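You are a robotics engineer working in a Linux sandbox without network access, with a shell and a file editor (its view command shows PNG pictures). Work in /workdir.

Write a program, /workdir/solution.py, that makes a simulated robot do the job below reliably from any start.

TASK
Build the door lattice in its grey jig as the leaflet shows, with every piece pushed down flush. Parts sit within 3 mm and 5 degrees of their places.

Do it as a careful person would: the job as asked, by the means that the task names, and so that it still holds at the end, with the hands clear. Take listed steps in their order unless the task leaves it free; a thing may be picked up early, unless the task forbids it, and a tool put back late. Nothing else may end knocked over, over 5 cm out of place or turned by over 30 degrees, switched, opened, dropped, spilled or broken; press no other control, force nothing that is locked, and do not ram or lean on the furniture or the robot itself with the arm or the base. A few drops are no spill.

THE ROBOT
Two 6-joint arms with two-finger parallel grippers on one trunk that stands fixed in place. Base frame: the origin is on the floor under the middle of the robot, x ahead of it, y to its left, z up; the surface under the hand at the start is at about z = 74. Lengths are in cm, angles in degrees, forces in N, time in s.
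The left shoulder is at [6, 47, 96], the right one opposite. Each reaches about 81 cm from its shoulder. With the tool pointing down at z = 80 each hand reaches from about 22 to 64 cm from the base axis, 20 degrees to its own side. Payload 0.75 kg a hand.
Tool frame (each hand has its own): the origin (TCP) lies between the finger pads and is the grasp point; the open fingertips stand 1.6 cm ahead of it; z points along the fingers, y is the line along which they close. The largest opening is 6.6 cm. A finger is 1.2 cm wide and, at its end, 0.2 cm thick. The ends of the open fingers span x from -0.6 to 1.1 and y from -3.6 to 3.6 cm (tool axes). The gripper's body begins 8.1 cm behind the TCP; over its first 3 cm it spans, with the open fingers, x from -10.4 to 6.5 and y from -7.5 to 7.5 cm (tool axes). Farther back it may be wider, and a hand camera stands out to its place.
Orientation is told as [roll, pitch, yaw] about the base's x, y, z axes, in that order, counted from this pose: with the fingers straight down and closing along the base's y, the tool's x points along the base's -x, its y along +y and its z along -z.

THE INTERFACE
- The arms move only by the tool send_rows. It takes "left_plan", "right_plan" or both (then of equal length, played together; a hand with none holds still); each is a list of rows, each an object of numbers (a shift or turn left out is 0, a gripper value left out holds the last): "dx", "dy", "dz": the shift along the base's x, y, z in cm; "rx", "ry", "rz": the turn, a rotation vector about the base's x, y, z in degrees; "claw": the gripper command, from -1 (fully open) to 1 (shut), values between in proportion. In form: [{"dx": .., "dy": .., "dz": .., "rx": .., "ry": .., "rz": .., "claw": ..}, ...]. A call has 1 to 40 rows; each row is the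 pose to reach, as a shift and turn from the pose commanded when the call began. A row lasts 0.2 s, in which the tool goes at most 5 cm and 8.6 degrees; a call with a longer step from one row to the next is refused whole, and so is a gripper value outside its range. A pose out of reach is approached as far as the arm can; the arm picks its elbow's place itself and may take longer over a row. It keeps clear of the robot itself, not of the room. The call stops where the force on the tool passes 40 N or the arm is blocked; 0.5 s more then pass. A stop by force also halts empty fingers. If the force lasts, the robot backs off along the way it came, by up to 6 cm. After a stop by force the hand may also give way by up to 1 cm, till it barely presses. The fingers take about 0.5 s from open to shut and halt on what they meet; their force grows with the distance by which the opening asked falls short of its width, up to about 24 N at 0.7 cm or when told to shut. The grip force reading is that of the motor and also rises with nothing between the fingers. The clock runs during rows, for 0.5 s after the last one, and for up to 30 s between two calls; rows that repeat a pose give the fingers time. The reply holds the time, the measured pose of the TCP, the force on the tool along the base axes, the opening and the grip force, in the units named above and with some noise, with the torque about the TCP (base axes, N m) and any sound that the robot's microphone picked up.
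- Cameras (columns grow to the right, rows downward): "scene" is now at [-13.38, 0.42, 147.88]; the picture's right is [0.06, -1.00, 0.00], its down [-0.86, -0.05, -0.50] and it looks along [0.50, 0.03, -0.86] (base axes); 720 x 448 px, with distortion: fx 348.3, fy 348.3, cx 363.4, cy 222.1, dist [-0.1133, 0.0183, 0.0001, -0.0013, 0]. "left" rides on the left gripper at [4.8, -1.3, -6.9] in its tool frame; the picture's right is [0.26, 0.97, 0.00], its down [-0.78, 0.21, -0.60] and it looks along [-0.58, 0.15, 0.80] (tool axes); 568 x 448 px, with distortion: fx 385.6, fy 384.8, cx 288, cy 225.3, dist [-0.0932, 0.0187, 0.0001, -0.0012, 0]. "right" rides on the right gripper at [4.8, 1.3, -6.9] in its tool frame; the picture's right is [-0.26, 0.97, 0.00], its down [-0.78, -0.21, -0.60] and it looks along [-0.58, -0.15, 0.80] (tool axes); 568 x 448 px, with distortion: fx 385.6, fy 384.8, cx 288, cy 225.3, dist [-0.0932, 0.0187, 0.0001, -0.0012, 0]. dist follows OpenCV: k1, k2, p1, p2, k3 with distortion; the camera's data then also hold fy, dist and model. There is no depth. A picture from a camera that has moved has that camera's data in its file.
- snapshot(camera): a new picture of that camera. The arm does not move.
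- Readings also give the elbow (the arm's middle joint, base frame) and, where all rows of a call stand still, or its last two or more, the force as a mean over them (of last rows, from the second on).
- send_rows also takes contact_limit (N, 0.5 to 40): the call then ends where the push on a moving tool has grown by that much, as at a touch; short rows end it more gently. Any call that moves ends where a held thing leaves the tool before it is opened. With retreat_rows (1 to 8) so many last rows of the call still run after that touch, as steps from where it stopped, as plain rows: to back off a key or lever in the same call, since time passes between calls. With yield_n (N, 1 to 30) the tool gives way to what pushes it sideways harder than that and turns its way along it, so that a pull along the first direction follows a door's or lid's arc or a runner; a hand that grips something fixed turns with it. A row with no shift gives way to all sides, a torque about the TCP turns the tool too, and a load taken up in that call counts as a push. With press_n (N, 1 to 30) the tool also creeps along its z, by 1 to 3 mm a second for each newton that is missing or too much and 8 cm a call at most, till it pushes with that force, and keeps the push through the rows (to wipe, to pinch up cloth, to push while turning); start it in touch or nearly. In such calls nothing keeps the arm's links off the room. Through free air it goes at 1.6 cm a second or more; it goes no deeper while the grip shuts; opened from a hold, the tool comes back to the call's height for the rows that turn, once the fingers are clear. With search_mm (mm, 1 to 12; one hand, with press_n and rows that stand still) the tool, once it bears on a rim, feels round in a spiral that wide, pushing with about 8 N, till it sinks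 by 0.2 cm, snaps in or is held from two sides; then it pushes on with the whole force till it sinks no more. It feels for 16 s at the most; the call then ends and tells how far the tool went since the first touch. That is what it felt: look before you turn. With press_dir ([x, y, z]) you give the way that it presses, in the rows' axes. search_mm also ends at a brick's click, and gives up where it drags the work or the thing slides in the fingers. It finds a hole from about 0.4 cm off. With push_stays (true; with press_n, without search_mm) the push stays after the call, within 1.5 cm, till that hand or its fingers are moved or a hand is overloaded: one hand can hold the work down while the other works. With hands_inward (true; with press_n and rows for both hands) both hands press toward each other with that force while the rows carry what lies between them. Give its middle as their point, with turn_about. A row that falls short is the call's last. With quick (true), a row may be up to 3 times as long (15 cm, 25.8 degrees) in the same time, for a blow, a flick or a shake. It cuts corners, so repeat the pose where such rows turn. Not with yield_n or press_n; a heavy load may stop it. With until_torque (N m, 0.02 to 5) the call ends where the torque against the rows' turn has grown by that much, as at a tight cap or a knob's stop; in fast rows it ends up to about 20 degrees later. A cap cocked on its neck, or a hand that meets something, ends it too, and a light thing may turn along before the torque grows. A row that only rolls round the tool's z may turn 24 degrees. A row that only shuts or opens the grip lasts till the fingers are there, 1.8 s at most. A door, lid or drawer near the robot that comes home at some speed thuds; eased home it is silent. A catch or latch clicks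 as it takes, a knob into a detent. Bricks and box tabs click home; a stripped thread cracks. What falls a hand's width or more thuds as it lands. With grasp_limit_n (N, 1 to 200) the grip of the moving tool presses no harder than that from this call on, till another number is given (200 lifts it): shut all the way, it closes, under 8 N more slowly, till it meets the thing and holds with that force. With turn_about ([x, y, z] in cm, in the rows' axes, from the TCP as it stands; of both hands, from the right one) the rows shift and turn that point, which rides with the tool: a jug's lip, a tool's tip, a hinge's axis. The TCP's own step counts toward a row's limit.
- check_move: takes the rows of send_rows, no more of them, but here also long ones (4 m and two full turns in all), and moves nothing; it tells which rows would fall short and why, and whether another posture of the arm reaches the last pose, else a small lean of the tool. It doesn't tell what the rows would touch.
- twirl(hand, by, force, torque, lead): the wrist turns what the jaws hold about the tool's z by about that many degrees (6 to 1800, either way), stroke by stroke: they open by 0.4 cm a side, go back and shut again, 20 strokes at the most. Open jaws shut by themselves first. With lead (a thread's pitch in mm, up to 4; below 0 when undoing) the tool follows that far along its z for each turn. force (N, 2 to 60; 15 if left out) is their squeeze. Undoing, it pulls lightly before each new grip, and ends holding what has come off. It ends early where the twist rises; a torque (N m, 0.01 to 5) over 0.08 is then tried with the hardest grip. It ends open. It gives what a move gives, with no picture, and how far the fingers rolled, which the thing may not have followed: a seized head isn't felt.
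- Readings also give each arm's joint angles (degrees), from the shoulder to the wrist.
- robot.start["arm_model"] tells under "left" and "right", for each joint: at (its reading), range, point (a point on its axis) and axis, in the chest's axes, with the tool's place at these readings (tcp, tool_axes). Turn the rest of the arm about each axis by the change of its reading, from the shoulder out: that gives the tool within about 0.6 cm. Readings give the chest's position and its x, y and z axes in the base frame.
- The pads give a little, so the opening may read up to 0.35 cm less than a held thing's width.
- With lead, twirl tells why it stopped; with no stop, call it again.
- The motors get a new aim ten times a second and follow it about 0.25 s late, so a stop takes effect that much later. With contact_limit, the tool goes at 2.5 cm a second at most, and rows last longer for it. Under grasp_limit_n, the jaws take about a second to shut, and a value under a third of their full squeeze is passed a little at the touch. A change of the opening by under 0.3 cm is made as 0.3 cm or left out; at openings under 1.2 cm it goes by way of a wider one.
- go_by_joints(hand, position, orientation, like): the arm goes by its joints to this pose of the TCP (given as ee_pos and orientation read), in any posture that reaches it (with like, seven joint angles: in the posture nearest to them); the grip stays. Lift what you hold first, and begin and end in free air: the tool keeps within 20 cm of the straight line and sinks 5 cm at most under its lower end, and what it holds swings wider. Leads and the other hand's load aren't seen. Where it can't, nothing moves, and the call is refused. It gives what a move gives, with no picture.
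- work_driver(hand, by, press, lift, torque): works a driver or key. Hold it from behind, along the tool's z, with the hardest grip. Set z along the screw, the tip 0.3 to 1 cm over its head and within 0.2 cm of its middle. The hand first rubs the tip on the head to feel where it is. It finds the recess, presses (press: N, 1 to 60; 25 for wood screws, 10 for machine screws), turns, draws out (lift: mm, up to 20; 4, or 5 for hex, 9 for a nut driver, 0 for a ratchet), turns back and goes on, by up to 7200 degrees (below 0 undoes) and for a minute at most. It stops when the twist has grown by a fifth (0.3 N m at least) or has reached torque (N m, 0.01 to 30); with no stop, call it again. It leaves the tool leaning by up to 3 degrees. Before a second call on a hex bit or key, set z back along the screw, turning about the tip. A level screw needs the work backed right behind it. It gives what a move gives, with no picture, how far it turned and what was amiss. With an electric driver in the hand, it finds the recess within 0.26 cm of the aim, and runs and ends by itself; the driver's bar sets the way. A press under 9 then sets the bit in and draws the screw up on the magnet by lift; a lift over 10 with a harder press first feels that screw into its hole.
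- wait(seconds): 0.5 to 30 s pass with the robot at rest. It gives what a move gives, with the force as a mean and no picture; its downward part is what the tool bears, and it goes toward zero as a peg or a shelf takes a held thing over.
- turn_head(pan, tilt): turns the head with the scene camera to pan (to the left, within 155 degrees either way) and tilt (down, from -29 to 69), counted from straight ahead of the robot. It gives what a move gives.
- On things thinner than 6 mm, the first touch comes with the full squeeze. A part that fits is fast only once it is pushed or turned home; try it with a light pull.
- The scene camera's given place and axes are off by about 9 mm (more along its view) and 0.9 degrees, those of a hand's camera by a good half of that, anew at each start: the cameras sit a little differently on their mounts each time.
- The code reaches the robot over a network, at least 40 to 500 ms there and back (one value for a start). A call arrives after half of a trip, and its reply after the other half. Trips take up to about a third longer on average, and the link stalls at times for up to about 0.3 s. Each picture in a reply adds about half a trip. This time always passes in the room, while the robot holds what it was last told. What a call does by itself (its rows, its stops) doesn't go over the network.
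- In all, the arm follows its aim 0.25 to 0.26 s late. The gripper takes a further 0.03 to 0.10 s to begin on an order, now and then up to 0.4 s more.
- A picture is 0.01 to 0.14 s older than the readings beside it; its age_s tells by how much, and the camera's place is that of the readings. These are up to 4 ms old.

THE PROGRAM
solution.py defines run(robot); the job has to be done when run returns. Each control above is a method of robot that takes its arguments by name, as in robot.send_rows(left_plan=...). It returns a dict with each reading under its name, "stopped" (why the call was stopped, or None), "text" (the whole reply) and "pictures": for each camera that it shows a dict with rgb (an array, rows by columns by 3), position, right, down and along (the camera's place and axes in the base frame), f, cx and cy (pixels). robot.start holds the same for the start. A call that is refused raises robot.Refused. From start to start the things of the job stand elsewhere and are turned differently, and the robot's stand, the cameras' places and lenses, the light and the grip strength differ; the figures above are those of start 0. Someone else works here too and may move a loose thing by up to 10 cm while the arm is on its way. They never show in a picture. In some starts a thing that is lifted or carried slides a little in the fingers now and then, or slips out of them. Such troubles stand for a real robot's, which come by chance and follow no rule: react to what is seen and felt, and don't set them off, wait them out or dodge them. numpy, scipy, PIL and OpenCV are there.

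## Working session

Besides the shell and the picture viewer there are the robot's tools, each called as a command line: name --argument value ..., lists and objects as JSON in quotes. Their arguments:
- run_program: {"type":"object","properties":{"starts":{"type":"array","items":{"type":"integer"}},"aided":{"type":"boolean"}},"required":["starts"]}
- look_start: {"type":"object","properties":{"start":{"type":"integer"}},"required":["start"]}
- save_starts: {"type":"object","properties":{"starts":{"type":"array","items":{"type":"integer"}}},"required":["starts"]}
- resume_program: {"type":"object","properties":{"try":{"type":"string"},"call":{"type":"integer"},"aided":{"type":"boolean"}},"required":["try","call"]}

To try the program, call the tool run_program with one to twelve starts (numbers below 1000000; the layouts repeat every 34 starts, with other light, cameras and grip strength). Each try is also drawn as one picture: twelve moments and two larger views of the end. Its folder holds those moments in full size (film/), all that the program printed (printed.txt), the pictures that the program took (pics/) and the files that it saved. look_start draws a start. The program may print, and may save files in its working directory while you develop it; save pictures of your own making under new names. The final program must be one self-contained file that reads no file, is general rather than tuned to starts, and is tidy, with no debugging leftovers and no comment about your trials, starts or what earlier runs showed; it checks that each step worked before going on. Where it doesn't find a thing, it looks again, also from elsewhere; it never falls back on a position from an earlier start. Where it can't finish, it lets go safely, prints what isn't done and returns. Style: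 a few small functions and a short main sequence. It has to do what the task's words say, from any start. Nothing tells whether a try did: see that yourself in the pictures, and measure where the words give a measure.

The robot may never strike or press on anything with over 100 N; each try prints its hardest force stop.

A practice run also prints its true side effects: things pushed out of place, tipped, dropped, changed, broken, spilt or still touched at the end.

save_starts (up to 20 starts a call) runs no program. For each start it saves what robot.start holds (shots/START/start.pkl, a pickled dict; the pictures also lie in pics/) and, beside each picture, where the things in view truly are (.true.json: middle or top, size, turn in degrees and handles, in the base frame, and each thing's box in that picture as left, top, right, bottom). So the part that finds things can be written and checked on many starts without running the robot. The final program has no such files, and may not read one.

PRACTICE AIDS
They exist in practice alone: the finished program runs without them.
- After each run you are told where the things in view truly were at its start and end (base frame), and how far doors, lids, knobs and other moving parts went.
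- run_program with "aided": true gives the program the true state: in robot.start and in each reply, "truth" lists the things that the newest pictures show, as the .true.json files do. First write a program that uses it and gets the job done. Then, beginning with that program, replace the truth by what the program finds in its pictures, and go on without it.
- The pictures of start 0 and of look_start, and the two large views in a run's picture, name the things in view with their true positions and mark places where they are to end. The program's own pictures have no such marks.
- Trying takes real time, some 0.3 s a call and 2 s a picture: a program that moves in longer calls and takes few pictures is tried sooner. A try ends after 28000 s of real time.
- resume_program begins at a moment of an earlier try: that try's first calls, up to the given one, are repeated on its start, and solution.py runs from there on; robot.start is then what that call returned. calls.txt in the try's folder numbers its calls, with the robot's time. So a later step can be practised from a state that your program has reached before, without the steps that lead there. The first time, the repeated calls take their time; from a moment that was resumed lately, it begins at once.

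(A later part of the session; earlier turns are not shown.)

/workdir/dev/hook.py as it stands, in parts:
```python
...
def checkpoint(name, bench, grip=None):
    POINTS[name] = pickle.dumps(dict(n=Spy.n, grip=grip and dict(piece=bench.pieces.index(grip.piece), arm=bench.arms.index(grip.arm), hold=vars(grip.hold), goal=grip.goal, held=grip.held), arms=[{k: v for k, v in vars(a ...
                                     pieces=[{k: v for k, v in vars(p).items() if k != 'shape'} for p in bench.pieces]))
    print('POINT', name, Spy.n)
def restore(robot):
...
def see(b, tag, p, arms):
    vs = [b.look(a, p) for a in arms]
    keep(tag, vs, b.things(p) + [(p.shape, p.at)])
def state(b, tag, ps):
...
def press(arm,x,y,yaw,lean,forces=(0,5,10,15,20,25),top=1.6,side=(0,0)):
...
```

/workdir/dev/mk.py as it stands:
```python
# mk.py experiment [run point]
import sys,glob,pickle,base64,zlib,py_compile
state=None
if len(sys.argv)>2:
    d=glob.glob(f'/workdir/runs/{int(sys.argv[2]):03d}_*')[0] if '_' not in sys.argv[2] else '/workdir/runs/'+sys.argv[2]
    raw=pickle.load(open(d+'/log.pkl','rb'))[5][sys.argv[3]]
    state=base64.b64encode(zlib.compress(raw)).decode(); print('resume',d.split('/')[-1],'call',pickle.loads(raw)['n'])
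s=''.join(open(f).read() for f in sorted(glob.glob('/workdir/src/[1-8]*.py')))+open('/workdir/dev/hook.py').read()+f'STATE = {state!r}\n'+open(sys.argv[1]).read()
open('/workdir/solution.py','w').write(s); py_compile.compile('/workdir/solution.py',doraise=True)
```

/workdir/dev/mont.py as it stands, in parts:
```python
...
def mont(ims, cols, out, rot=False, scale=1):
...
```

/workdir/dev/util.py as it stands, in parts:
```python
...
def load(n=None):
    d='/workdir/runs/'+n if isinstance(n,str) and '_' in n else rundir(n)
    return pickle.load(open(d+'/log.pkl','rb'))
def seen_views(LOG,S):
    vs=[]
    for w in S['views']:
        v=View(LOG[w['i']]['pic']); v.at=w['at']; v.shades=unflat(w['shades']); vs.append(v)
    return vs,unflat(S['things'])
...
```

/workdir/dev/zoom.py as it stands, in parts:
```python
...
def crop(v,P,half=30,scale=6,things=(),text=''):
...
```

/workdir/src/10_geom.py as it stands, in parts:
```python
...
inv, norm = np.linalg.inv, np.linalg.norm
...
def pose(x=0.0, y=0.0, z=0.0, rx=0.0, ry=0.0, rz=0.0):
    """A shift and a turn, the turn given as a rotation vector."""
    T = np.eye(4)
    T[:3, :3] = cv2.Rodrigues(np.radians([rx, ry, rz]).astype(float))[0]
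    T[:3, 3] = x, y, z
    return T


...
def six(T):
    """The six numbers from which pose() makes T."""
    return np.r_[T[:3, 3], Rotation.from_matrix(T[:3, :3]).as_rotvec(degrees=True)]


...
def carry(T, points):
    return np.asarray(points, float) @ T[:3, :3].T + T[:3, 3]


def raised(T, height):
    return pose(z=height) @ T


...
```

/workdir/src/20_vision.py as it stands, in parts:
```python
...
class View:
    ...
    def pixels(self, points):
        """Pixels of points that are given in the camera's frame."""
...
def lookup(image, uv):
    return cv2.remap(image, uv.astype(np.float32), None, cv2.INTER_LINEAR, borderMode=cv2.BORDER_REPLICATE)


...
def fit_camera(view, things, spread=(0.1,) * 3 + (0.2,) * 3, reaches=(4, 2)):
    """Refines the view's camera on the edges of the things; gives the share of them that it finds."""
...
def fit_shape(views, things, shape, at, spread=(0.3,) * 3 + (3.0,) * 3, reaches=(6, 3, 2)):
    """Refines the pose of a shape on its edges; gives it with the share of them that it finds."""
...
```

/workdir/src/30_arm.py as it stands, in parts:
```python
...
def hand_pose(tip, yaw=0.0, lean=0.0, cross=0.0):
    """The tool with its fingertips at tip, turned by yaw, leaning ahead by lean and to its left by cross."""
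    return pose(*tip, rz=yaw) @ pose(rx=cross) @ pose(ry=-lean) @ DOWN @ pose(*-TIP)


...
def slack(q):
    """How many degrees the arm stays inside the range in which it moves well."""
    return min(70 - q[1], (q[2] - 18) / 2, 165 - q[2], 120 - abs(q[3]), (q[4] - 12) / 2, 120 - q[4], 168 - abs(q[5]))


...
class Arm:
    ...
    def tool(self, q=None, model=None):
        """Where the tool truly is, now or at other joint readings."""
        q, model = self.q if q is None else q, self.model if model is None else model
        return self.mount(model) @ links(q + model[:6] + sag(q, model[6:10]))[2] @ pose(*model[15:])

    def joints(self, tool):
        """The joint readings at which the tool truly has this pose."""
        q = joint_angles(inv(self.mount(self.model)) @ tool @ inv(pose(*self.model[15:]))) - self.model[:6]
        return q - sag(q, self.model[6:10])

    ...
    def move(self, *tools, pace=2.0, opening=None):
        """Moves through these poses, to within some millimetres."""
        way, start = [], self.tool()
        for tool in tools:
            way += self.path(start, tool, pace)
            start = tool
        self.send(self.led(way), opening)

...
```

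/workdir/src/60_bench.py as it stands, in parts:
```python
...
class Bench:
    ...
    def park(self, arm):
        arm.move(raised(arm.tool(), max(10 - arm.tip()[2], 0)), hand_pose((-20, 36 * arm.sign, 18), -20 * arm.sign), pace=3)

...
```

```bash
cd /workdir && grep -v "look\|settle" runs/028_start0/printed.txt | sed -e 's/along=\[[^]]*\] aside=\[[^]]*\]/rub/' -e 's/  */ /g' | cut -c1-150
```

```text
bar 5 left (0, 0, 0, 20, 1.2) True
 at grasp [-0.1 0.05 -0.07 0.44 0.26 -0.26]
 gripped 1.12 [-0.09 0.04 -0.03 0.19 -0.07 -0.2 ]
POINT bar 5 held 212
 go up=1.58 down=3.0 -> [-0.09 0.01 1.39 0.1 0.28 -0.08] 1.39
 go up=1.24 down=3.0 -> [-0.07 0.02 1.36 0.29 0.28 0.09] 1.36
 go up=1.21 down=3.0 -> [ 0.01 -0.06 1.28 0.1 0.08 0.03] 1.28
 go rub ahead=[ 0.72 -0.72 0. ] left=[0. 0. 0.] -> [-0.01 -0.01 1.27 0.1 0.18 -0.17] 1.27
 go up=1.12 down=3.0 -> [-0.01 -0.01 1.28 0.1 0.18 -0.17] 1.28
 go rub ahead=[ 1.08 -1.08 0. ] left=[0. 0. 0.] -> [ 0.02 -0.02 1.26 -0.08 0.08 0.06] 1.26
 go up=1.11 down=3.0 -> [ 0.07 -0.04 1.21 -0.18 -0.02 -0.06] 1.21
 go rub ahead=[ 1.44 -1.44 0. ] left=[0. 0. 0.] -> [-0.03 0.06 1.14 0.2 0.17 -0.03] 1.14
 go up=0.99 down=3.0 -> [ 0. 0.02 1.13 0.1 0.07 -0.06] 1.13
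 go rub ahead=[ 1.44 -1.44 0. ] left=[0. 0. 0.] -> [-0.01 0.03 1.13 0.01 0.08 0.01] 1.13
 go up=0.98 down=3.0 -> [ 0.06 -0.06 1.14 0.01 0.08 -0.01] 1.14
 go rub ahead=[ 1.8 -1.8 0. ] left=[0. 0. 0.] -> [ 0.03 -0.05 1.14 0.01 0.08 -0.1 ] 1.14
 go up=0.99 down=3.0 -> [ 0.05 -0.07 1.14 -0.09 0.08 -0.14] 1.14
 go rub ahead=[ 1.8 -1.8 0. ] left=[0. 0. 0.] -> [ 0.03 -0.03 1.13 0.11 0.08 0.23] 1.13
 go up=1.13 ahead=0 left=0 down=0 -> [0.01 0.02 1.14 0.2 0.18 0.06] 1.14
 go up=0.9 aside=[ 0. 0.4 -0.4 0.35 -0.35 0. ] swing=[0. 0. 0. 0.2 0.2 0. ] -> [ 0.11 -0.03 0.96 -0. 0.07 -0.3 ] 0.96
 go up=0.8 -> [ 0.01 0.03 0.87 0.1 0.07 -0.15] 0.87
 go up=0.72 down=6 -> [ 0.04 0.03 0.86 0.19 -0.13 -0.01] 0.86
 go up=0.71 down=10 -> [ 0.06 0.04 0.79 0.01 -0.13 0.03] 0.79
 go rub ahead=[ 2.4 -2.4 0. 0. 0. ] left=[ 0. 0. 2.4 -2.4 0. ] -> [ 0.05 0.01 0.78 -0.09 0.07 -0.12] 0.78
 go up=0.63 down=14 -> [ 0.04 0.01 0.65 0.01 0.07 -0.08] 0.65
 go rub ahead=[ 5.04 -5.04 0. 0. 0. ] left=[ 0. 0. 5.04 -5.04 0. ] -> [ 0.02 -0.01 0.61 -0.27 0.17 -0.18] 0.61
 go up=0.46 down=14 -> [ 0.05 0.02 0.58 0.1 0.07 -0.04] 0.58
 go rub ahead=[ 5.04 -5.04 0. 0. 0. ] left=[ 0. 0. 5.04 -5.04 0. ] -> [ 0.03 0.03 0.55 -0.36 -0.03 -0.09] 0.55
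 go up=0.4 down=18 -> [ 0.04 -0. 0.52 0.01 -0.13 -0.06] 0.52
 go rub ahead=[ 8.64 -8.64 0. 0. 0. ] left=[ 0. 0. 8.64 -8.64 0. ] -> [ 0.01 -0.08 0.42 -0.64 0.18 -0.11] 0.42
 go up=0.27 down=18 -> [ 0.03 -0.09 0.39 -0.36 -0.03 -0.1 ] 0.39
 go rub ahead=[ 8.64 -8.64 0. 0. 0. ] left=[ 0. 0. 8.64 -8.64 0. ] -> [ 0.01 -0.09 0.41 -0.54 0.18 0.03] 0.41
 go up=0.26 down=22 -> [ 0.03 -0.1 0.37 0.02 0.07 0.02] 0.37
 go rub ahead=[ 13.2 -13.2 0. 0. 0. ] left=[ 0. 0. 13.2 -13.2 0. ] -> [ 0.01 -0.1 0.39 -0.73 0.28 -0.04] 0.39
 go up=0.24 down=24 -> [ 0.03 -0.11 0.36 -0.26 0.18 0.02] 0.36
 go rub ahead=[ 14.4 -14.4 0. 0. 0. ] left=[ 0. 0. 14.4 -14.4 0. ] -> [-0.01 -0.11 0.37 -0.73 0.18 -0.04] 0.37
 go up=0.37 ahead=0 left=0 down=0 -> [ 0. -0.11 0.43 -0.07 -0.02 0.1 ] 0.43
bar 5 far bar 5 0.95 [-0.04 0. 0.84 4.01 0.2 -0.23]
POINT done5 266
bar 6 left (6.7, 0.0, 180, 20, 0.6) True
 at grasp [ 0.03 -0.15 -0.06 -0.16 -0.03 0.3 ]
 gripped 0.53 [-0.1 0.11 -0.02 -0.05 -0.15 0.22]
POINT bar 6 held 279
 go up=1.78 down=3.0 -> [ 0.06 -0.13 1.46 -0.2 -0.27 0.2 ] 1.49
 go up=1.34 down=3.0 -> [ 0. -0.18 1.21 -0.39 -0.16 0.18] 1.23
 go up=1.08 down=3.0 -> [ 0.02 -0.04 0.73 -0.01 -0.06 -0.12] 0.73
 go up=0.73 ahead=0 left=0 down=0 -> [ 0.03 -0.04 0.74 -0.2 -0.16 0.13] 0.76
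 go up=0.9 aside=[ 0. 0.4 -0.4 0.35 -0.35 0. ] swing=[0. 0. 0. 0.2 0.2 0. ] -> [ 0.03 -0.13 0.86 -0.29 -0.25 -0.14] 0.89
 go up=0.8 -> [ 0.06 0.04 0.9 -0.01 0.04 0.07] 0.9
 go up=0.75 down=6 -> [ 0.04 0.06 0.89 -0.01 0.04 -0.03] 0.89
 go up=0.74 down=10 -> [-0. 0.06 0.78 0.08 0.04 0.04] 0.77
 go rub ahead=[ 2.4 -2.4 0. 0. 0. ] left=[ 0. 0. 2.4 -2.4 0. ] -> [ 0.02 -0.02 0.73 -0.29 -0.06 0.06] 0.74
 go up=0.59 down=10 -> [ 0.01 -0.02 0.72 -0.11 -0.06 0.1 ] 0.73
 go rub ahead=[ 2.4 -2.4 0. 0. 0. ] left=[ 0. 0. 2.4 -2.4 0. ] -> [ 0.01 -0.02 0.73 -0.01 0.24 0.09] 0.7
 go up=0.55 down=14 -> [-0.01 0.01 0.55 -0.29 -0.16 0.06] 0.57
 go rub ahead=[ 5.04 -5.04 0. 0. 0. ] left=[ 0. 0. 5.04 -5.04 0. ] -> [ 0.06 -0. 0.25 -0.3 -0.25 -0.03] 0.28
 go up=0.13 down=14 -> [ 0.05 0.02 0.26 -0.01 -0.05 -0.11] 0.26
 go rub ahead=[ 5.04 -5.04 0. 0. 0. ] left=[ 0. 0. 5.04 -5.04 0. ] -> [ 0.03 0.01 0.23 -0.2 -0.16 0.04] 0.25
 go up=0.1 down=18 -> [ 0.04 0.01 0.25 -0.01 -0.05 -0.01] 0.25
 go rub ahead=[ 8.64 -8.64 0. 0. 0. ] left=[ 0. 0. 8.64 -8.64 0. ] -> [-0.01 0.02 0.14 -0.39 -0.16 0.1 ] 0.16
 go up=0.01 down=22 -> [ 0. 0.03 0.14 0.17 -0.16 0.02] 0.15
 go rub ahead=[ 13.2 -13.2 0. 0. 0. ] left=[ 0. 0. 13.2 -13.2 0. ] -> [-0.05 0.02 -0.07 -0.29 0.25 -0.09] -0.1
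 go up=-0.1 ahead=0 left=0 down=0 -> [-0.06 0.05 -0.11 -0.1 -0.05 -0.27] -0.11
bar 6 far bar 6 0.88 [-0.02 0.03 0.45 -1.81 -2.29 0.17]
POINT done6 318
bar 7 left (0, 0, 0, 10, 0.6) False
 at grasp [ 0.06 -0.05 0.07 0.06 -0.21 0. ]
 gripped 0.53 [ 0.04 0.01 0.03 0.04 0.11 -0.11]
POINT bar 7 stop 331
 go up=-0.15 -> [ 0.04 -0. 0.02 0.01 -0.11 -0.25] 0.02
bar 7 right (5.2, 0.0, 180, 10, 0.6) True
 at grasp [ 0.02 0.03 0.05 -0.12 -0.05 -0.37]
 gripped 0.53 [-0.09 -0.04 -0.05 0.18 -0.14 -0.19]
POINT bar 7 held 351
 go up=1.75 down=3.0 -> [ 0.07 0.09 1.54 0.42 -0.06 0.16] 1.55
 go up=1.4 down=3.0 -> [ 0.02 0.03 1.24 -0.16 0.07 0.03] 1.24
 go up=1.09 down=3.0 -> [ 0.05 0.12 0.97 0.24 0.05 -0.06] 0.96
 go up=0.96 ahead=0 left=0 down=0 -> [ 0.02 0.07 0.95 0.33 -0.17 -0.14] 0.96
 go up=0.9 aside=[ 0. 0.4 -0.4 0.35 -0.35 0. ] swing=[0. 0. 0. 0.2 0.2 0. ] -> [-0.11 -0.01 0.9 0.06 0.14 -0.4 ] 0.89
 go up=0.8 -> [-0.12 0.05 0.96 0.13 -0.05 -0. ] 0.96
 go up=0.81 down=6 -> [-0.09 0.03 0.89 -0.05 0.26 -0.11] 0.86
 go up=0.71 down=6 -> [-0.11 0. 0.85 -0.05 0.16 -0.1 ] 0.83
 go up=0.68 down=10 -> [-0.14 0.02 0.75 -0.05 0.26 -0.11] 0.72
 go rub ahead=[ 2.4 -2.4 0. 0. 0. ] left=[ 0. 0. 2.4 -2.4 0. ] -> [-0.09 0.07 0.14 0.05 -0.05 -0.34] 0.15
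 go up=0.15 ahead=0 left=0 down=0 -> [-0.12 0.06 0.08 -0.05 -0.04 -0.23] 0.08
bar 7 far bar 7 0.96 [-0.01 -0.02 0.07 -0.54 -0.33 -0. ]
POINT done7 379
bar 8 left (0, 0, 0, 10, 1.2) False
 at grasp [ 0.06 -0.02 0. -0.08 0.09 0.08]
 gripped 1.12 [ 0.09 0.03 -0.05 0.02 0.01 0.01]
POINT bar 8 stop 392
 go up=-0.15 -> [ 0.01 -0.01 0.01 0.01 0.2 -0.17] 0.01
bar 8 right (0, 0, 0, 10, 1.2) True
 at grasp [ 0.07 -0.01 0.05 -0.08 -0. -0.15]
 gripped 1.12 [ 0.05 -0. -0.01 -0.11 0. -0.14]
POINT bar 8 held 412
 go up=1.72 down=3.0 -> [-0.19 -0.06 1.47 -0.3 0.25 -0.05] 1.47
 go up=1.32 down=3.0 -> [-0.07 -0.01 1.24 -0. 0.13 0.09] 1.24
 go up=1.09 down=3.0 -> [-0.04 -0.01 1. -0. 0.23 -0.02] 1.0
 go up=1.0 ahead=0 left=0 down=0 -> [-0.01 -0.1 0.96 -0.21 0.16 -0.36] 0.96
 go up=0.9 aside=[ 0. 0.4 -0.4 0.35 -0.35 0. ] swing=[0. 0. 0. 0.2 0.2 0. ] -> [ 0.04 0.05 0.69 0.07 -0.16 -0.24] 0.69
 go up=0.8 -> [-0.03 0.05 0.68 -0.02 -0.18 0.13] 0.68
 go up=0.53 down=6 -> [ 0.03 0.02 0.6 -0.02 -0.07 -0.06] 0.6
 go up=0.45 down=10 -> [ 0.03 0. 0.48 0.08 0.02 -0.04] 0.48
 go rub ahead=[ 2.4 -2.4 0. 0. 0. ] left=[ 0. 0. 2.4 -2.4 0. ] -> [-0.02 -0.01 0.39 -0.12 0.14 -0.17] 0.39
 go up=0.24 down=10 -> [-0.02 -0.01 0.39 0.07 -0.08 -0.06] 0.39
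 go rub ahead=[ 2.4 -2.4 0. 0. 0. ] left=[ 0. 0. 2.4 -2.4 0. ] -> [-0.01 -0.01 0.38 -0.31 0.05 -0.11] 0.38
 go up=0.23 down=14 -> [-0.02 -0.01 0.39 -0.02 0.03 -0.07] 0.39
 go rub ahead=[ 5.04 -5.04 0. 0. 0. ] left=[ 0. 0. 5.04 -5.04 0. ] -> [ 0. 0. 0.38 -0.11 0.23 -0.06] 0.38
 go up=0.23 down=18 -> [-0.02 -0. 0.4 -0.03 -0.17 -0.09] 0.4
 go rub ahead=[ 8.64 -8.64 0. 0. 0. ] left=[ 0. 0. 8.64 -8.64 0. ] -> [-0.02 -0.01 0.37 -0.51 -0.05 0.05] 0.37
 go up=0.22 down=22 -> [-0.03 -0.01 0.39 -0.02 -0.08 0.02] 0.39
 go rub ahead=[ 13.2 -13.2 0. 0. 0. ] left=[ 0. 0. 13.2 -13.2 0. ] -> [-0.01 0.06 0.32 -0.52 -0.04 -0.14] 0.32
 go up=0.17 down=24 -> [-0.03 0.04 0.33 0.26 -0.09 -0.13] 0.33
 go rub ahead=[ 14.4 -14.4 0. 0. 0. ] left=[ 0. 0. 14.4 -14.4 0. ] -> [-0.01 0.06 0.31 -0.42 -0.15 -0.04] 0.31
 go up=0.16 down=24 -> [-0.03 0.05 0.33 0.07 0.03 -0.15] 0.33
 go rub ahead=[ 14.4 -14.4 0. 0. 0. ] left=[ 0. 0. 14.4 -14.4 0. ] -> [-0.03 0.06 0.3 -0.42 -0.05 -0.13] 0.3
 go up=0.3 ahead=0 left=0 down=0 -> [-0.03 -0.01 0.46 0.08 0.13 -0.24] 0.46
bar 8 far bar 8 0.87 [ 0. -0.05 0.53 -4.27 -0.11 0.01]
POINT done8 453
```

```bash
cd /workdir && cat > dev/z2.py <<'EOF'
# z2.py half scale cols run:k:view:x,y,z ... : zoomed crops
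exec(open('/workdir/dev/util.py').read())
exec("def crop"+open('/workdir/dev/zoom.py').read().split("def crop")[1].split("ims=[]")[0])
ims=[];C={}
for a in sys.argv[4:]:
    run,k,i,P=a.split(':')
    if run not in C: C[run]=load(run)
    LOG,SEEN=C[run][0],C[run][4]
    vs,th=seen_views(LOG,SEEN[int(k)]); ims.append(crop(vs[int(i)],np.array(eval(P),float),int(sys.argv[1]),int(sys.argv[2]),text=a))
mont(ims,int(sys.argv[3]),'/workdir/tmp/s.png')
EOF
python3 - <<'EOF'
exec(open('/workdir/dev/util.py').read())
for r in (18,28):
    for k,S in enumerate(load(r)[4]): print(r,k,S['name'],[v['at'][:3,3] for v in S['views']])
EOF
python3 dev/z2.py 45 6 4 26:0:0:-7.7,-17.6,-0.6 26:0:0:-11.5,-17.6,-0.6 26:1:0:-10.2,3.3,0.6 26:2:0:-3.3,3.3,0.6  26:0:0:-10.2,-10.2,0.6 26:1:0:-10.2,-10.2,0.6 26:3:0:-3.3,-10.8,0.6 26:5:0:-10.5,-3.3,0.6
```

```text
18 0 bar 1 before [array([-5.99, 16.12, 11.65])]
18 1 bar 1 held [array([-20.57,   5.33,   9.8 ])]
18 2 bar 1 after [array([-20.48,   5.44,  13.26]), array([-32.15, -20.08,  20.06])]
18 3 bar 1 before [array([-28.13, -10.1 ,  10.09])]
18 4 bar 1 held [array([  1.32, -10.3 ,   8.41])]
18 5 bar 1 after [array([ 1.32, -9.72, 13.85]), array([-18.4 ,  14.09,  19.12])]
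18 6 bar 2 before [array([-5.87, 19.81, 11.7 ])]
18 7 bar 2 held [array([-20.62,   5.31,   9.82])]
18 8 bar 2 after [array([-20.44,   5.25,  13.52]), array([-32.43, -20.35,  20.2 ])]
18 9 bar 2 before [array([-20.29, -17.62,   9.74])]
18 10 bar 2 held [array([  2.03, -17.56,   8.04])]
18 11 bar 2 after [array([  2.13, -17.3 ,  13.98]), array([-18.4 ,  14.08,  19.08])]
18 12 bar 3 before [array([-15.01,  22.81,  10.86])]
18 13 bar 3 held [array([-4.77, 14.42,  8.7 ])]
18 14 bar 3 after [array([-4.82, 14.5 , 14.21]), array([-20.82, -13.9 ,  20.38])]
18 15 bar 4 before [array([-6.87, 26.46, 10.92])]
18 16 bar 4 held [array([-11.75,   6.44,   8.61])]
18 17 bar 4 after [array([-11.69,   6.7 ,  14.15]), array([-20.28, -13.87,  19.94])]
28 0 bar 5 before [array([-7.  , 30.46, 10.65])]
28 1 bar 5 held [array([-6.78,  8.73,  8.7 ])]
28 2 bar 5 after [array([-6.75,  8.63, 13.97])]
28 3 bar 5 far [array([-23.58,  21.56,  20.38]), array([-25.93, -21.02,  21.69])]
28 4 bar 6 before [array([-13.82,  33.81,  10.78])]
28 5 bar 6 held [array([-13.43,   1.88,   8.76])]
28 6 bar 6 after [array([-13.35,   1.98,  13.28])]
28 7 bar 6 far [array([-23.43,  21.42,  20.37]), array([-25.97, -21.1 ,  21.51])]
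28 8 bar 7 before [array([-5.82, 37.06, 11.81])]
28 9 bar 7 held [array([-20.51,   5.37,   9.74])]
28 10 bar 7 after [array([-20.31,   5.47,  13.04])]
28 11 bar 7 before [array([-20.36, -11.85,  13.04])]
28 12 bar 7 held [array([-11.77,  -2.13,  11.23])]
28 13 bar 7 after [array([-11.9 ,  -2.02,  16.05])]
28 14 bar 7 far [array([-23.47,  21.38,  20.36]), array([-26.04, -21.12,  21.66])]
28 15 bar 8 before [array([-5.87, 40.6 , 11.76])]
28 16 bar 8 held [array([-20.57,   5.29,   9.66])]
28 17 bar 8 after [array([-20.33,   5.4 ,  13.26])]
28 18 bar 8 before [array([-20.5,  -6.5,  13.1])]
28 19 bar 8 held [array([-6.47, -9.03, 11.22])]
28 20 bar 8 after [array([-6.48, -8.91, 16.65])]
28 21 bar 8 far [array([-23.59,  21.42,  20.4 ]), array([-26.04, -21.04,  21.6 ])]
```

View /workdir/tmp/s.png

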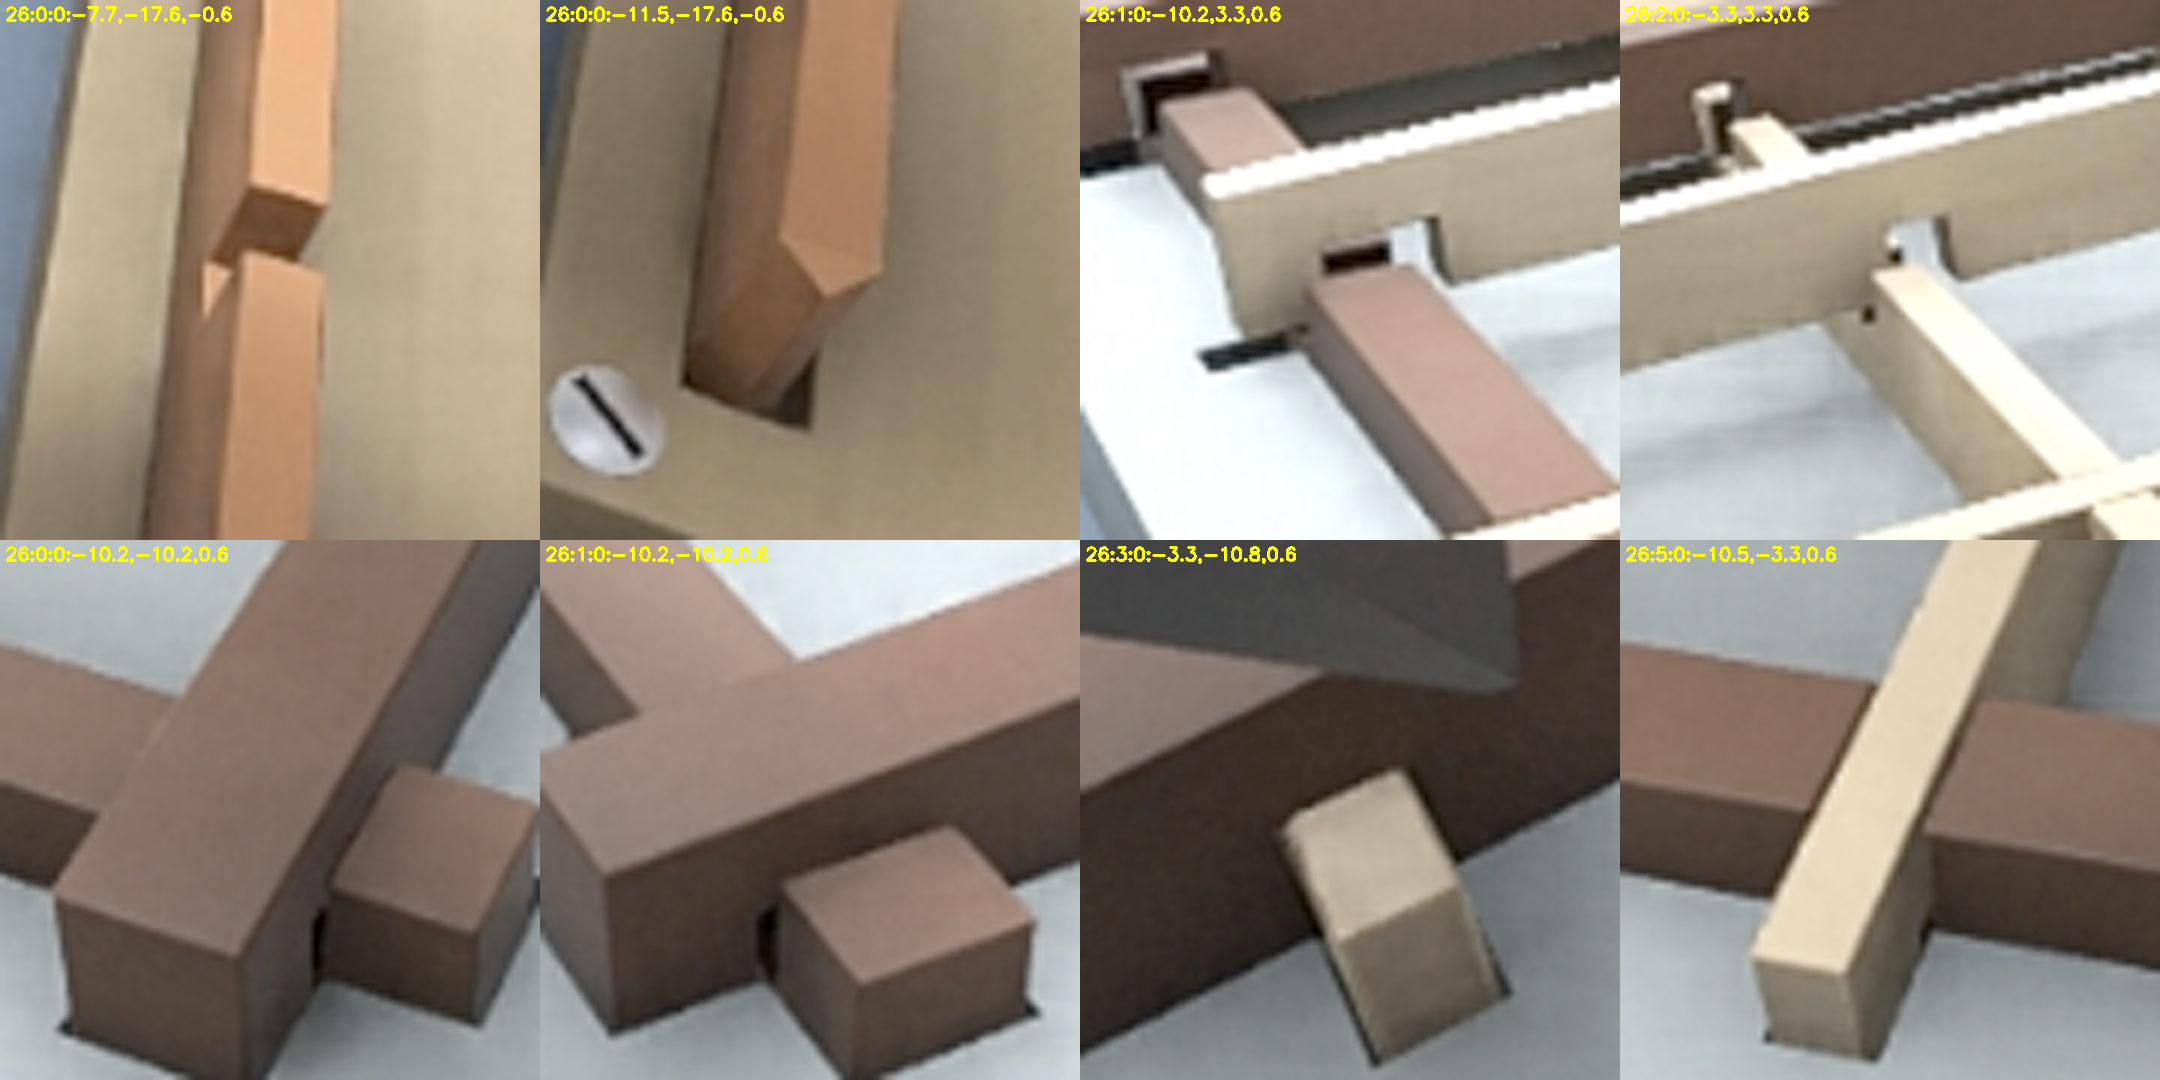

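```bash
cd /workdir && python3 dev/z2.py 34 8 4 28:1:0:-3.3,10.2,0.3 28:1:0:-3.3,3.3,0.3 28:5:0:-10.2,3.3,0.3 28:5:0:-10.2,-3.3,0.3  28:12:0:-3.3,3.3,0.8 28:12:0:-3.3,-3.3,0.3 28:9:0:-10.2,3.3,0.3 18:13:0:3.3,10.2,0.3
```

```text
(no output)
```

View /workdir/tmp/s.png

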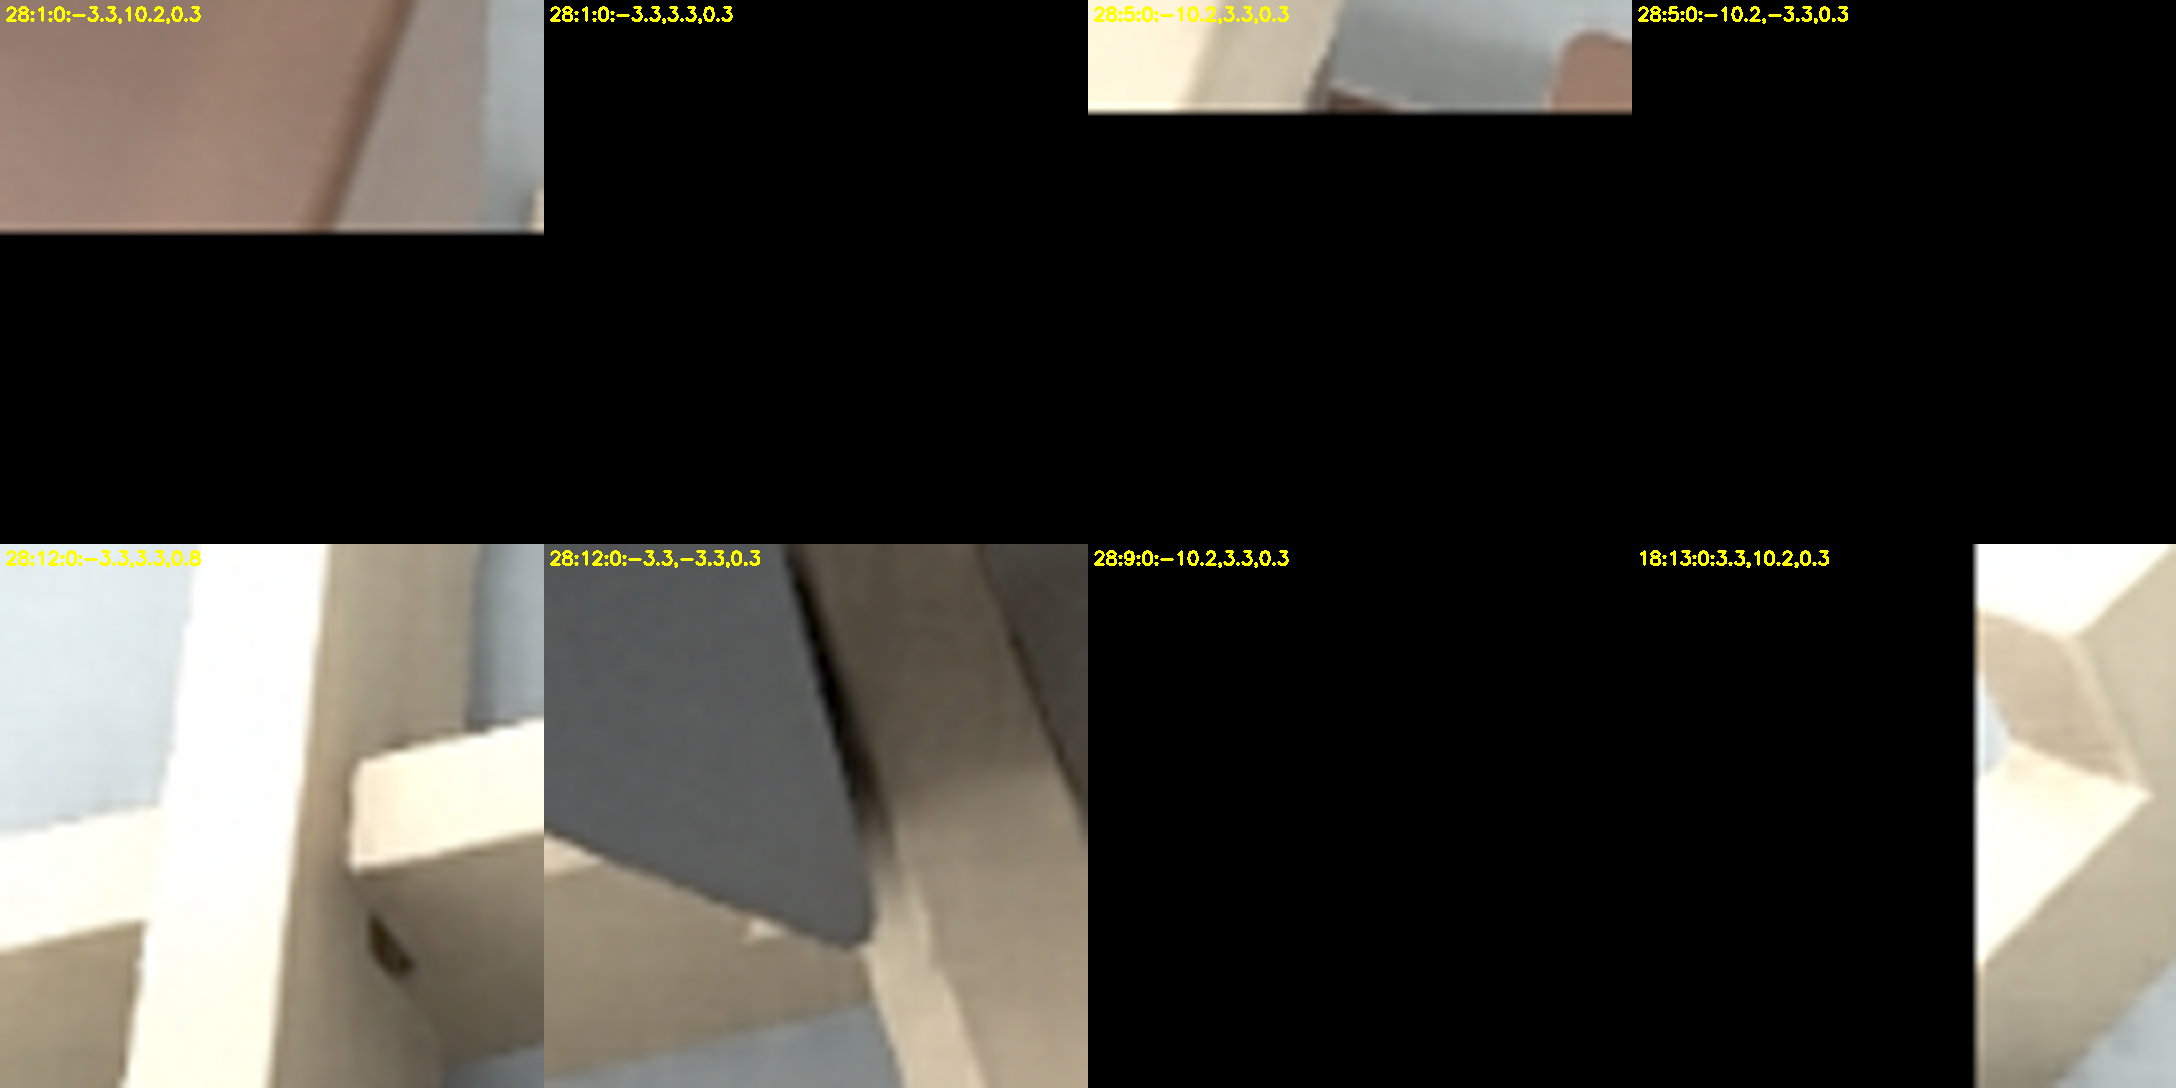

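```bash
cd /workdir && cat > dev/e10.py <<'EOF'
def main(robot):
    b = restore(robot)
    L,R=b.arms
    b.park(R)
    for arm,tip,yaw,lean in ((L,(-12.3,4.6,1.3),0,36),(L,(-12.3,11.5,1.3),0,36),(L,(-5,4.6,1.6),0,36),(L,(-5,11.5,1.6),0,36),(R,(-7.7+1.3,-29.5,0.3),90,30),(R,(4.3+1.3,-29.5,0.3),90,30),(R,(-12.3,-14,0.5),0,30),(R,(-23,-29,-0.3),0,38)):
        T=hand_pose(tip,yaw,lean); print(tip,slack(arm.joints(T)),carry(T,(6.5,0,-5.7)))
        if arm is R and tip[0]>-7 and tip[0]<0: b.park(L)
        arm.move(raised(arm.tool(),4),raised(T,4),T,opening=6.6)
        see(b,str(tip),b.pieces[7],[arm])
EOF
python3 dev/mk.py dev/e10.py 18 done4
```

```text
resume 018_start0 call 199
```

resume_program --try "018_start0" --call 199

```text
start 0: the program ran to its end; ended at 450 s after 26 calls; force stops 0; side effects: none; picture: runs/029_start0/film.png
truly, at the start (base frame, cm): 
truly, at the end (base frame, cm): 
(-12.3, 4.6, 1.3) 17.49575567282257 [-21.56   4.6    3.56]
    look left 0.88 [ 0.07 -0.04 -0.04  0.12 -0.3   0.15]
(-12.3, 11.5, 1.3) 12.935294316204871 [-21.56  11.5    3.56]
    look left 0.89 [ 0.09 -0.04 -0.06  0.31 -0.18  0.19]
(-5, 4.6, 1.6) 12.736046910383784 [-14.26   4.6    3.86]
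    look left 0.88 [ 0.04 -0.02 -0.04  0.03 -0.32  0.11]
(-5, 11.5, 1.6) 13.404086821421469 [-14.26  11.5    3.86]
    look left 0.86 [ 0.07 -0.05 -0.07  0.17 -0.23  0.13]
(-6.4, -29.5, 0.3) 18.7709800849621 [ -6.4  -38.47   3.52]
    look right 0.87 [ 0.04 -0.06  0.09 -0.02 -0.31  0.05]
(5.6, -29.5, 0.3) 12.4228927912837 [  5.6  -38.47   3.52]
    look right 0.86 [-0.04 -0.02  0.14 -0.16 -0.2  -0.01]
(-12.3, -14, 0.5) 8.455597205963869 [-21.27 -14.     3.72]
    look right 0.85 [-0.11 -0.03 -0.05  0.32  0.02 -0.15]
(-23, -29, -0.3) -3.741703987337374 [-32.33 -29.     1.64]
    look right 0.35 [-0.1   0.07  0.02 -0.07 -0.09 -0.  ]
```

```bash
cd /workdir && python3 dev/z2.py 55 5 4 29:0:0:-10.8,3.3,0.3 29:1:0:-10.8,10.2,0.3 29:2:0:-3.6,3.3,0.3 29:3:0:-3.6,10.2,0.3  29:4:0:-7.7,-28.6,-0.7 29:5:0:4.3,-28.6,-0.9 29:6:0:-11,-17.6,-0.8 29:7:0:-20,-29,-1.3
```

```text
(no output)
```

View /workdir/tmp/s.png

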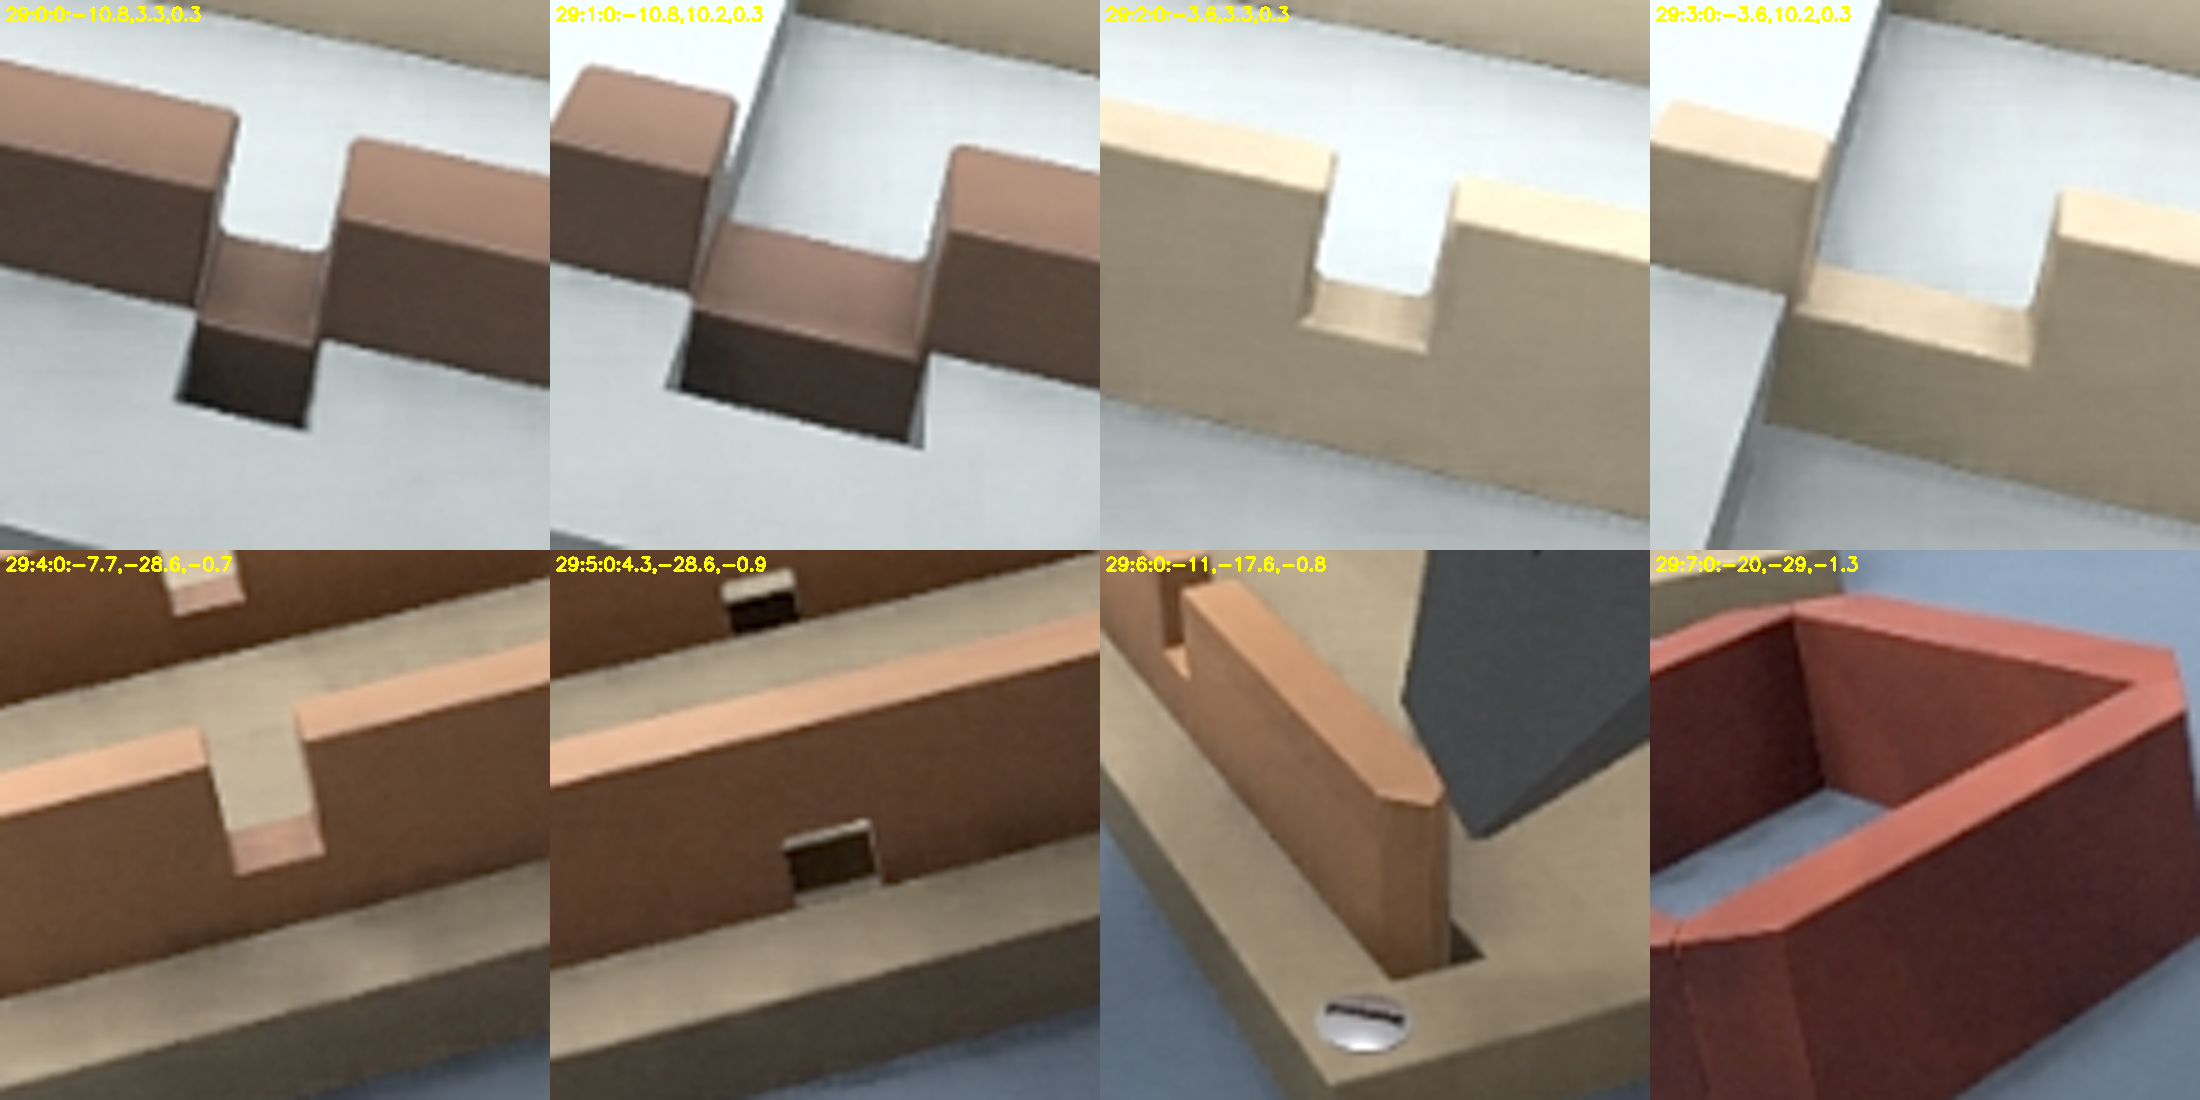

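```bash
cd /workdir && cat > dev/r1.py <<'EOF'
exec(open('/workdir/dev/util.py').read())
LOG,MOV,KEEP,start,SEEN,POINTS=load(29)
def prof(v,P0,P1,n=400):
    t=np.linspace(0,1,n)[:,None]; P=np.array(P0)*(1-t)+np.array(P1)*t
    c=lookup(v.image,v.pixels(carry(inv(v.at),P))[None])[0]; g=norm(np.gradient(c,axis=0),axis=1)
    pk=[i for i in range(3,n-3) if g[i]==g[max(i-12,0):i+13].max() and g[i]>0.25*g.max()]
    return P[pk]
for k,x,y,w in ((0,-10.8,3.3,.6),(1,-10.8,10.2,1.2),(2,-3.6,3.3,.6),(3,-3.6,10.2,1.2)):
    vs,th=seen_views(LOG,SEEN[k]); v=vs[0]
    fit_camera(v,th[:2],(.1,)*3+(.2,)*3,(3,2,2))
    print('view',k)
    for z in (0.6,0.45): print('  notch front z',z,prof(v,(x,y-w/2-.3,z),(x,y+w/2+.3,z))[:,1].round(3)-y)
    print('  notch top mid',prof(v,(x+(.6 if x<-10 else .3),y-w/2-.3,.7),(x+(.6 if x<-10 else .3),y+w/2+.3,.7))[:,1].round(3)-y)
    if x<-10:
        print('  pocket',prof(v,(-11.7,y-w/2-.3,0),(-11.7,y+w/2+.3,0))[:,1].round(3)-y, prof(v,(-12.2,y,0),(-11.3,y,0))[:,0].round(3))
    for i in range(3,7):
        T,s=fit_shape([v],th[:i]+th[i+1:],th[i][0],th[i][1],(.1,.1,.01,1,.01,.1),(3,2,2)); print('   bar',i-2,round(s,2),(T[:3,3]-th[i][1][:3,3]).round(3),six(inv(th[i][1])@T)[3:])
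np.set_printoptions(precision=3)
vs,th=seen_views(LOG,SEEN[4]); v=vs[0]
for z in (-.35,-.5): print('strip notch',prof(v,(-8.3,-28.635,z),(-7.1,-28.635,z))[:,0]+7.7)
EOF
python3 dev/r1.py
```

```text
view 0
  notch front z 0.6 [-0.24  0.36]
  notch front z 0.45 [-0.25 -0.2  -0.11  0.06  0.12  0.32  0.41]
  notch top mid [-0.25  0.37]
  pocket [-0.31  0.36] [-11.85]
   bar 1 0.79 [0.03 0.03 0.  ] [ 0.44 -0.    0.01]
   bar 2 0.57 [ 0.04  0.05 -0.01] [ 0.04 -0.   -0.01]
   bar 3 0.98 [ 0.01 -0.03 -0.  ] [-2.69  0.    0.07]
   bar 4 0.94 [-0.01  0.09 -0.  ] [0.02 0.   0.03]
view 1
  notch front z 0.6 [-0.6  -0.53  0.52  0.67]
  notch front z 0.45 [-0.58 -0.47 -0.37 -0.24 -0.14  0.54  0.67]
  notch top mid [-0.57  0.6 ]
  pocket [-0.66 -0.58  0.63] [-11.91 -11.84]
   bar 1 0.62 [-0.05  0.05 -0.  ] [-3.22 -0.    0.02]
   bar 2 0.45 [-0.06  0.04 -0.  ] [ 0.77 -0.    0.01]
   bar 3 0.89 [-0.02 -0.03  0.  ] [-2.21  0.    0.03]
   bar 4 0.92 [-0.    0.02  0.  ] [ 0.13 -0.    0.  ]
view 2
  notch front z 0.6 [-0.34  0.3 ]
  notch front z 0.45 [-0.31  0.3 ]
  notch top mid [-0.37 -0.33  0.29]
   bar 1 0.95 [-0.1   0.02 -0.01] [ 0.27 -0.    0.05]
   bar 2 0.95 [-0.04  0.02 -0.01] [ 1.93 -0.   -0.03]
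   bar 3 0.95 [ 0.05 -0.08 -0.  ] [-1.06  0.    0.13]
   bar 4 0.8 [ 0.03 -0.    0.  ] [0.02 0.   0.03]
view 3
  notch front z 0.6 [-0.6   0.52  0.62]
  notch front z 0.45 [-0.6   0.54  0.63]
  notch top mid [-0.63  0.52  0.62]
   bar 1 0.92 [-0.12  0.03 -0.01] [ 0.59  0.   -0.01]
   bar 2 0.84 [-0.06  0.03 -0.  ] [ 1.53  0.   -0.01]
   bar 3 0.88 [-0.   -0.02 -0.  ] [-0.05 -0.   -0.03]
   bar 4 0.0 [0. 0. 0.] [0. 0. 0.]
strip notch [-0.296  0.26 ]
strip notch [-0.29   0.254]
```

```bash
cd /workdir && cat >> dev/hook.py <<'EOF'
def best_press(arms,x,y):
    c=[(lean/10+4/(s+1)+abs(yaw)/200,k,yaw,lean) for k,a in enumerate(arms) for lean in (0,10,15,20,25,30,35,40) for yaw in range(-90,91,15)
       for s in [min(slack(a.joints(hand_pose((x,y,z),yaw,lean)@pose(x=-0.48*min(lean/10,1)))) for z in (0.5,2.5))] if s>4]
    _,k,yaw,lean=min(c); return arms[k],yaw,lean
EOF
cat > dev/e9.py <<'EOF'
def main(robot):
    b = restore(robot)
    ups=b.pieces[4:8]
    last=None
    for y in (10.2,3.3,-10.2):
        for x in (-3.3,3.3,10.2,-10.2):
            arm,yaw,lean=best_press(b.arms,x,y)
            if last and last is not arm: b.park(last)
            last=arm; print(arm.side,yaw,lean)
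            press(arm,x,y,yaw,lean,forces=(3,8,13,18,23,28,5))
    for a in b.arms: b.park(a)
    state(b,'second',ups)
    checkpoint('pressed',b)
EOF
python3 dev/mk.py dev/e9.py 28 done8
```

```text
resume 028_start0 call 453
```

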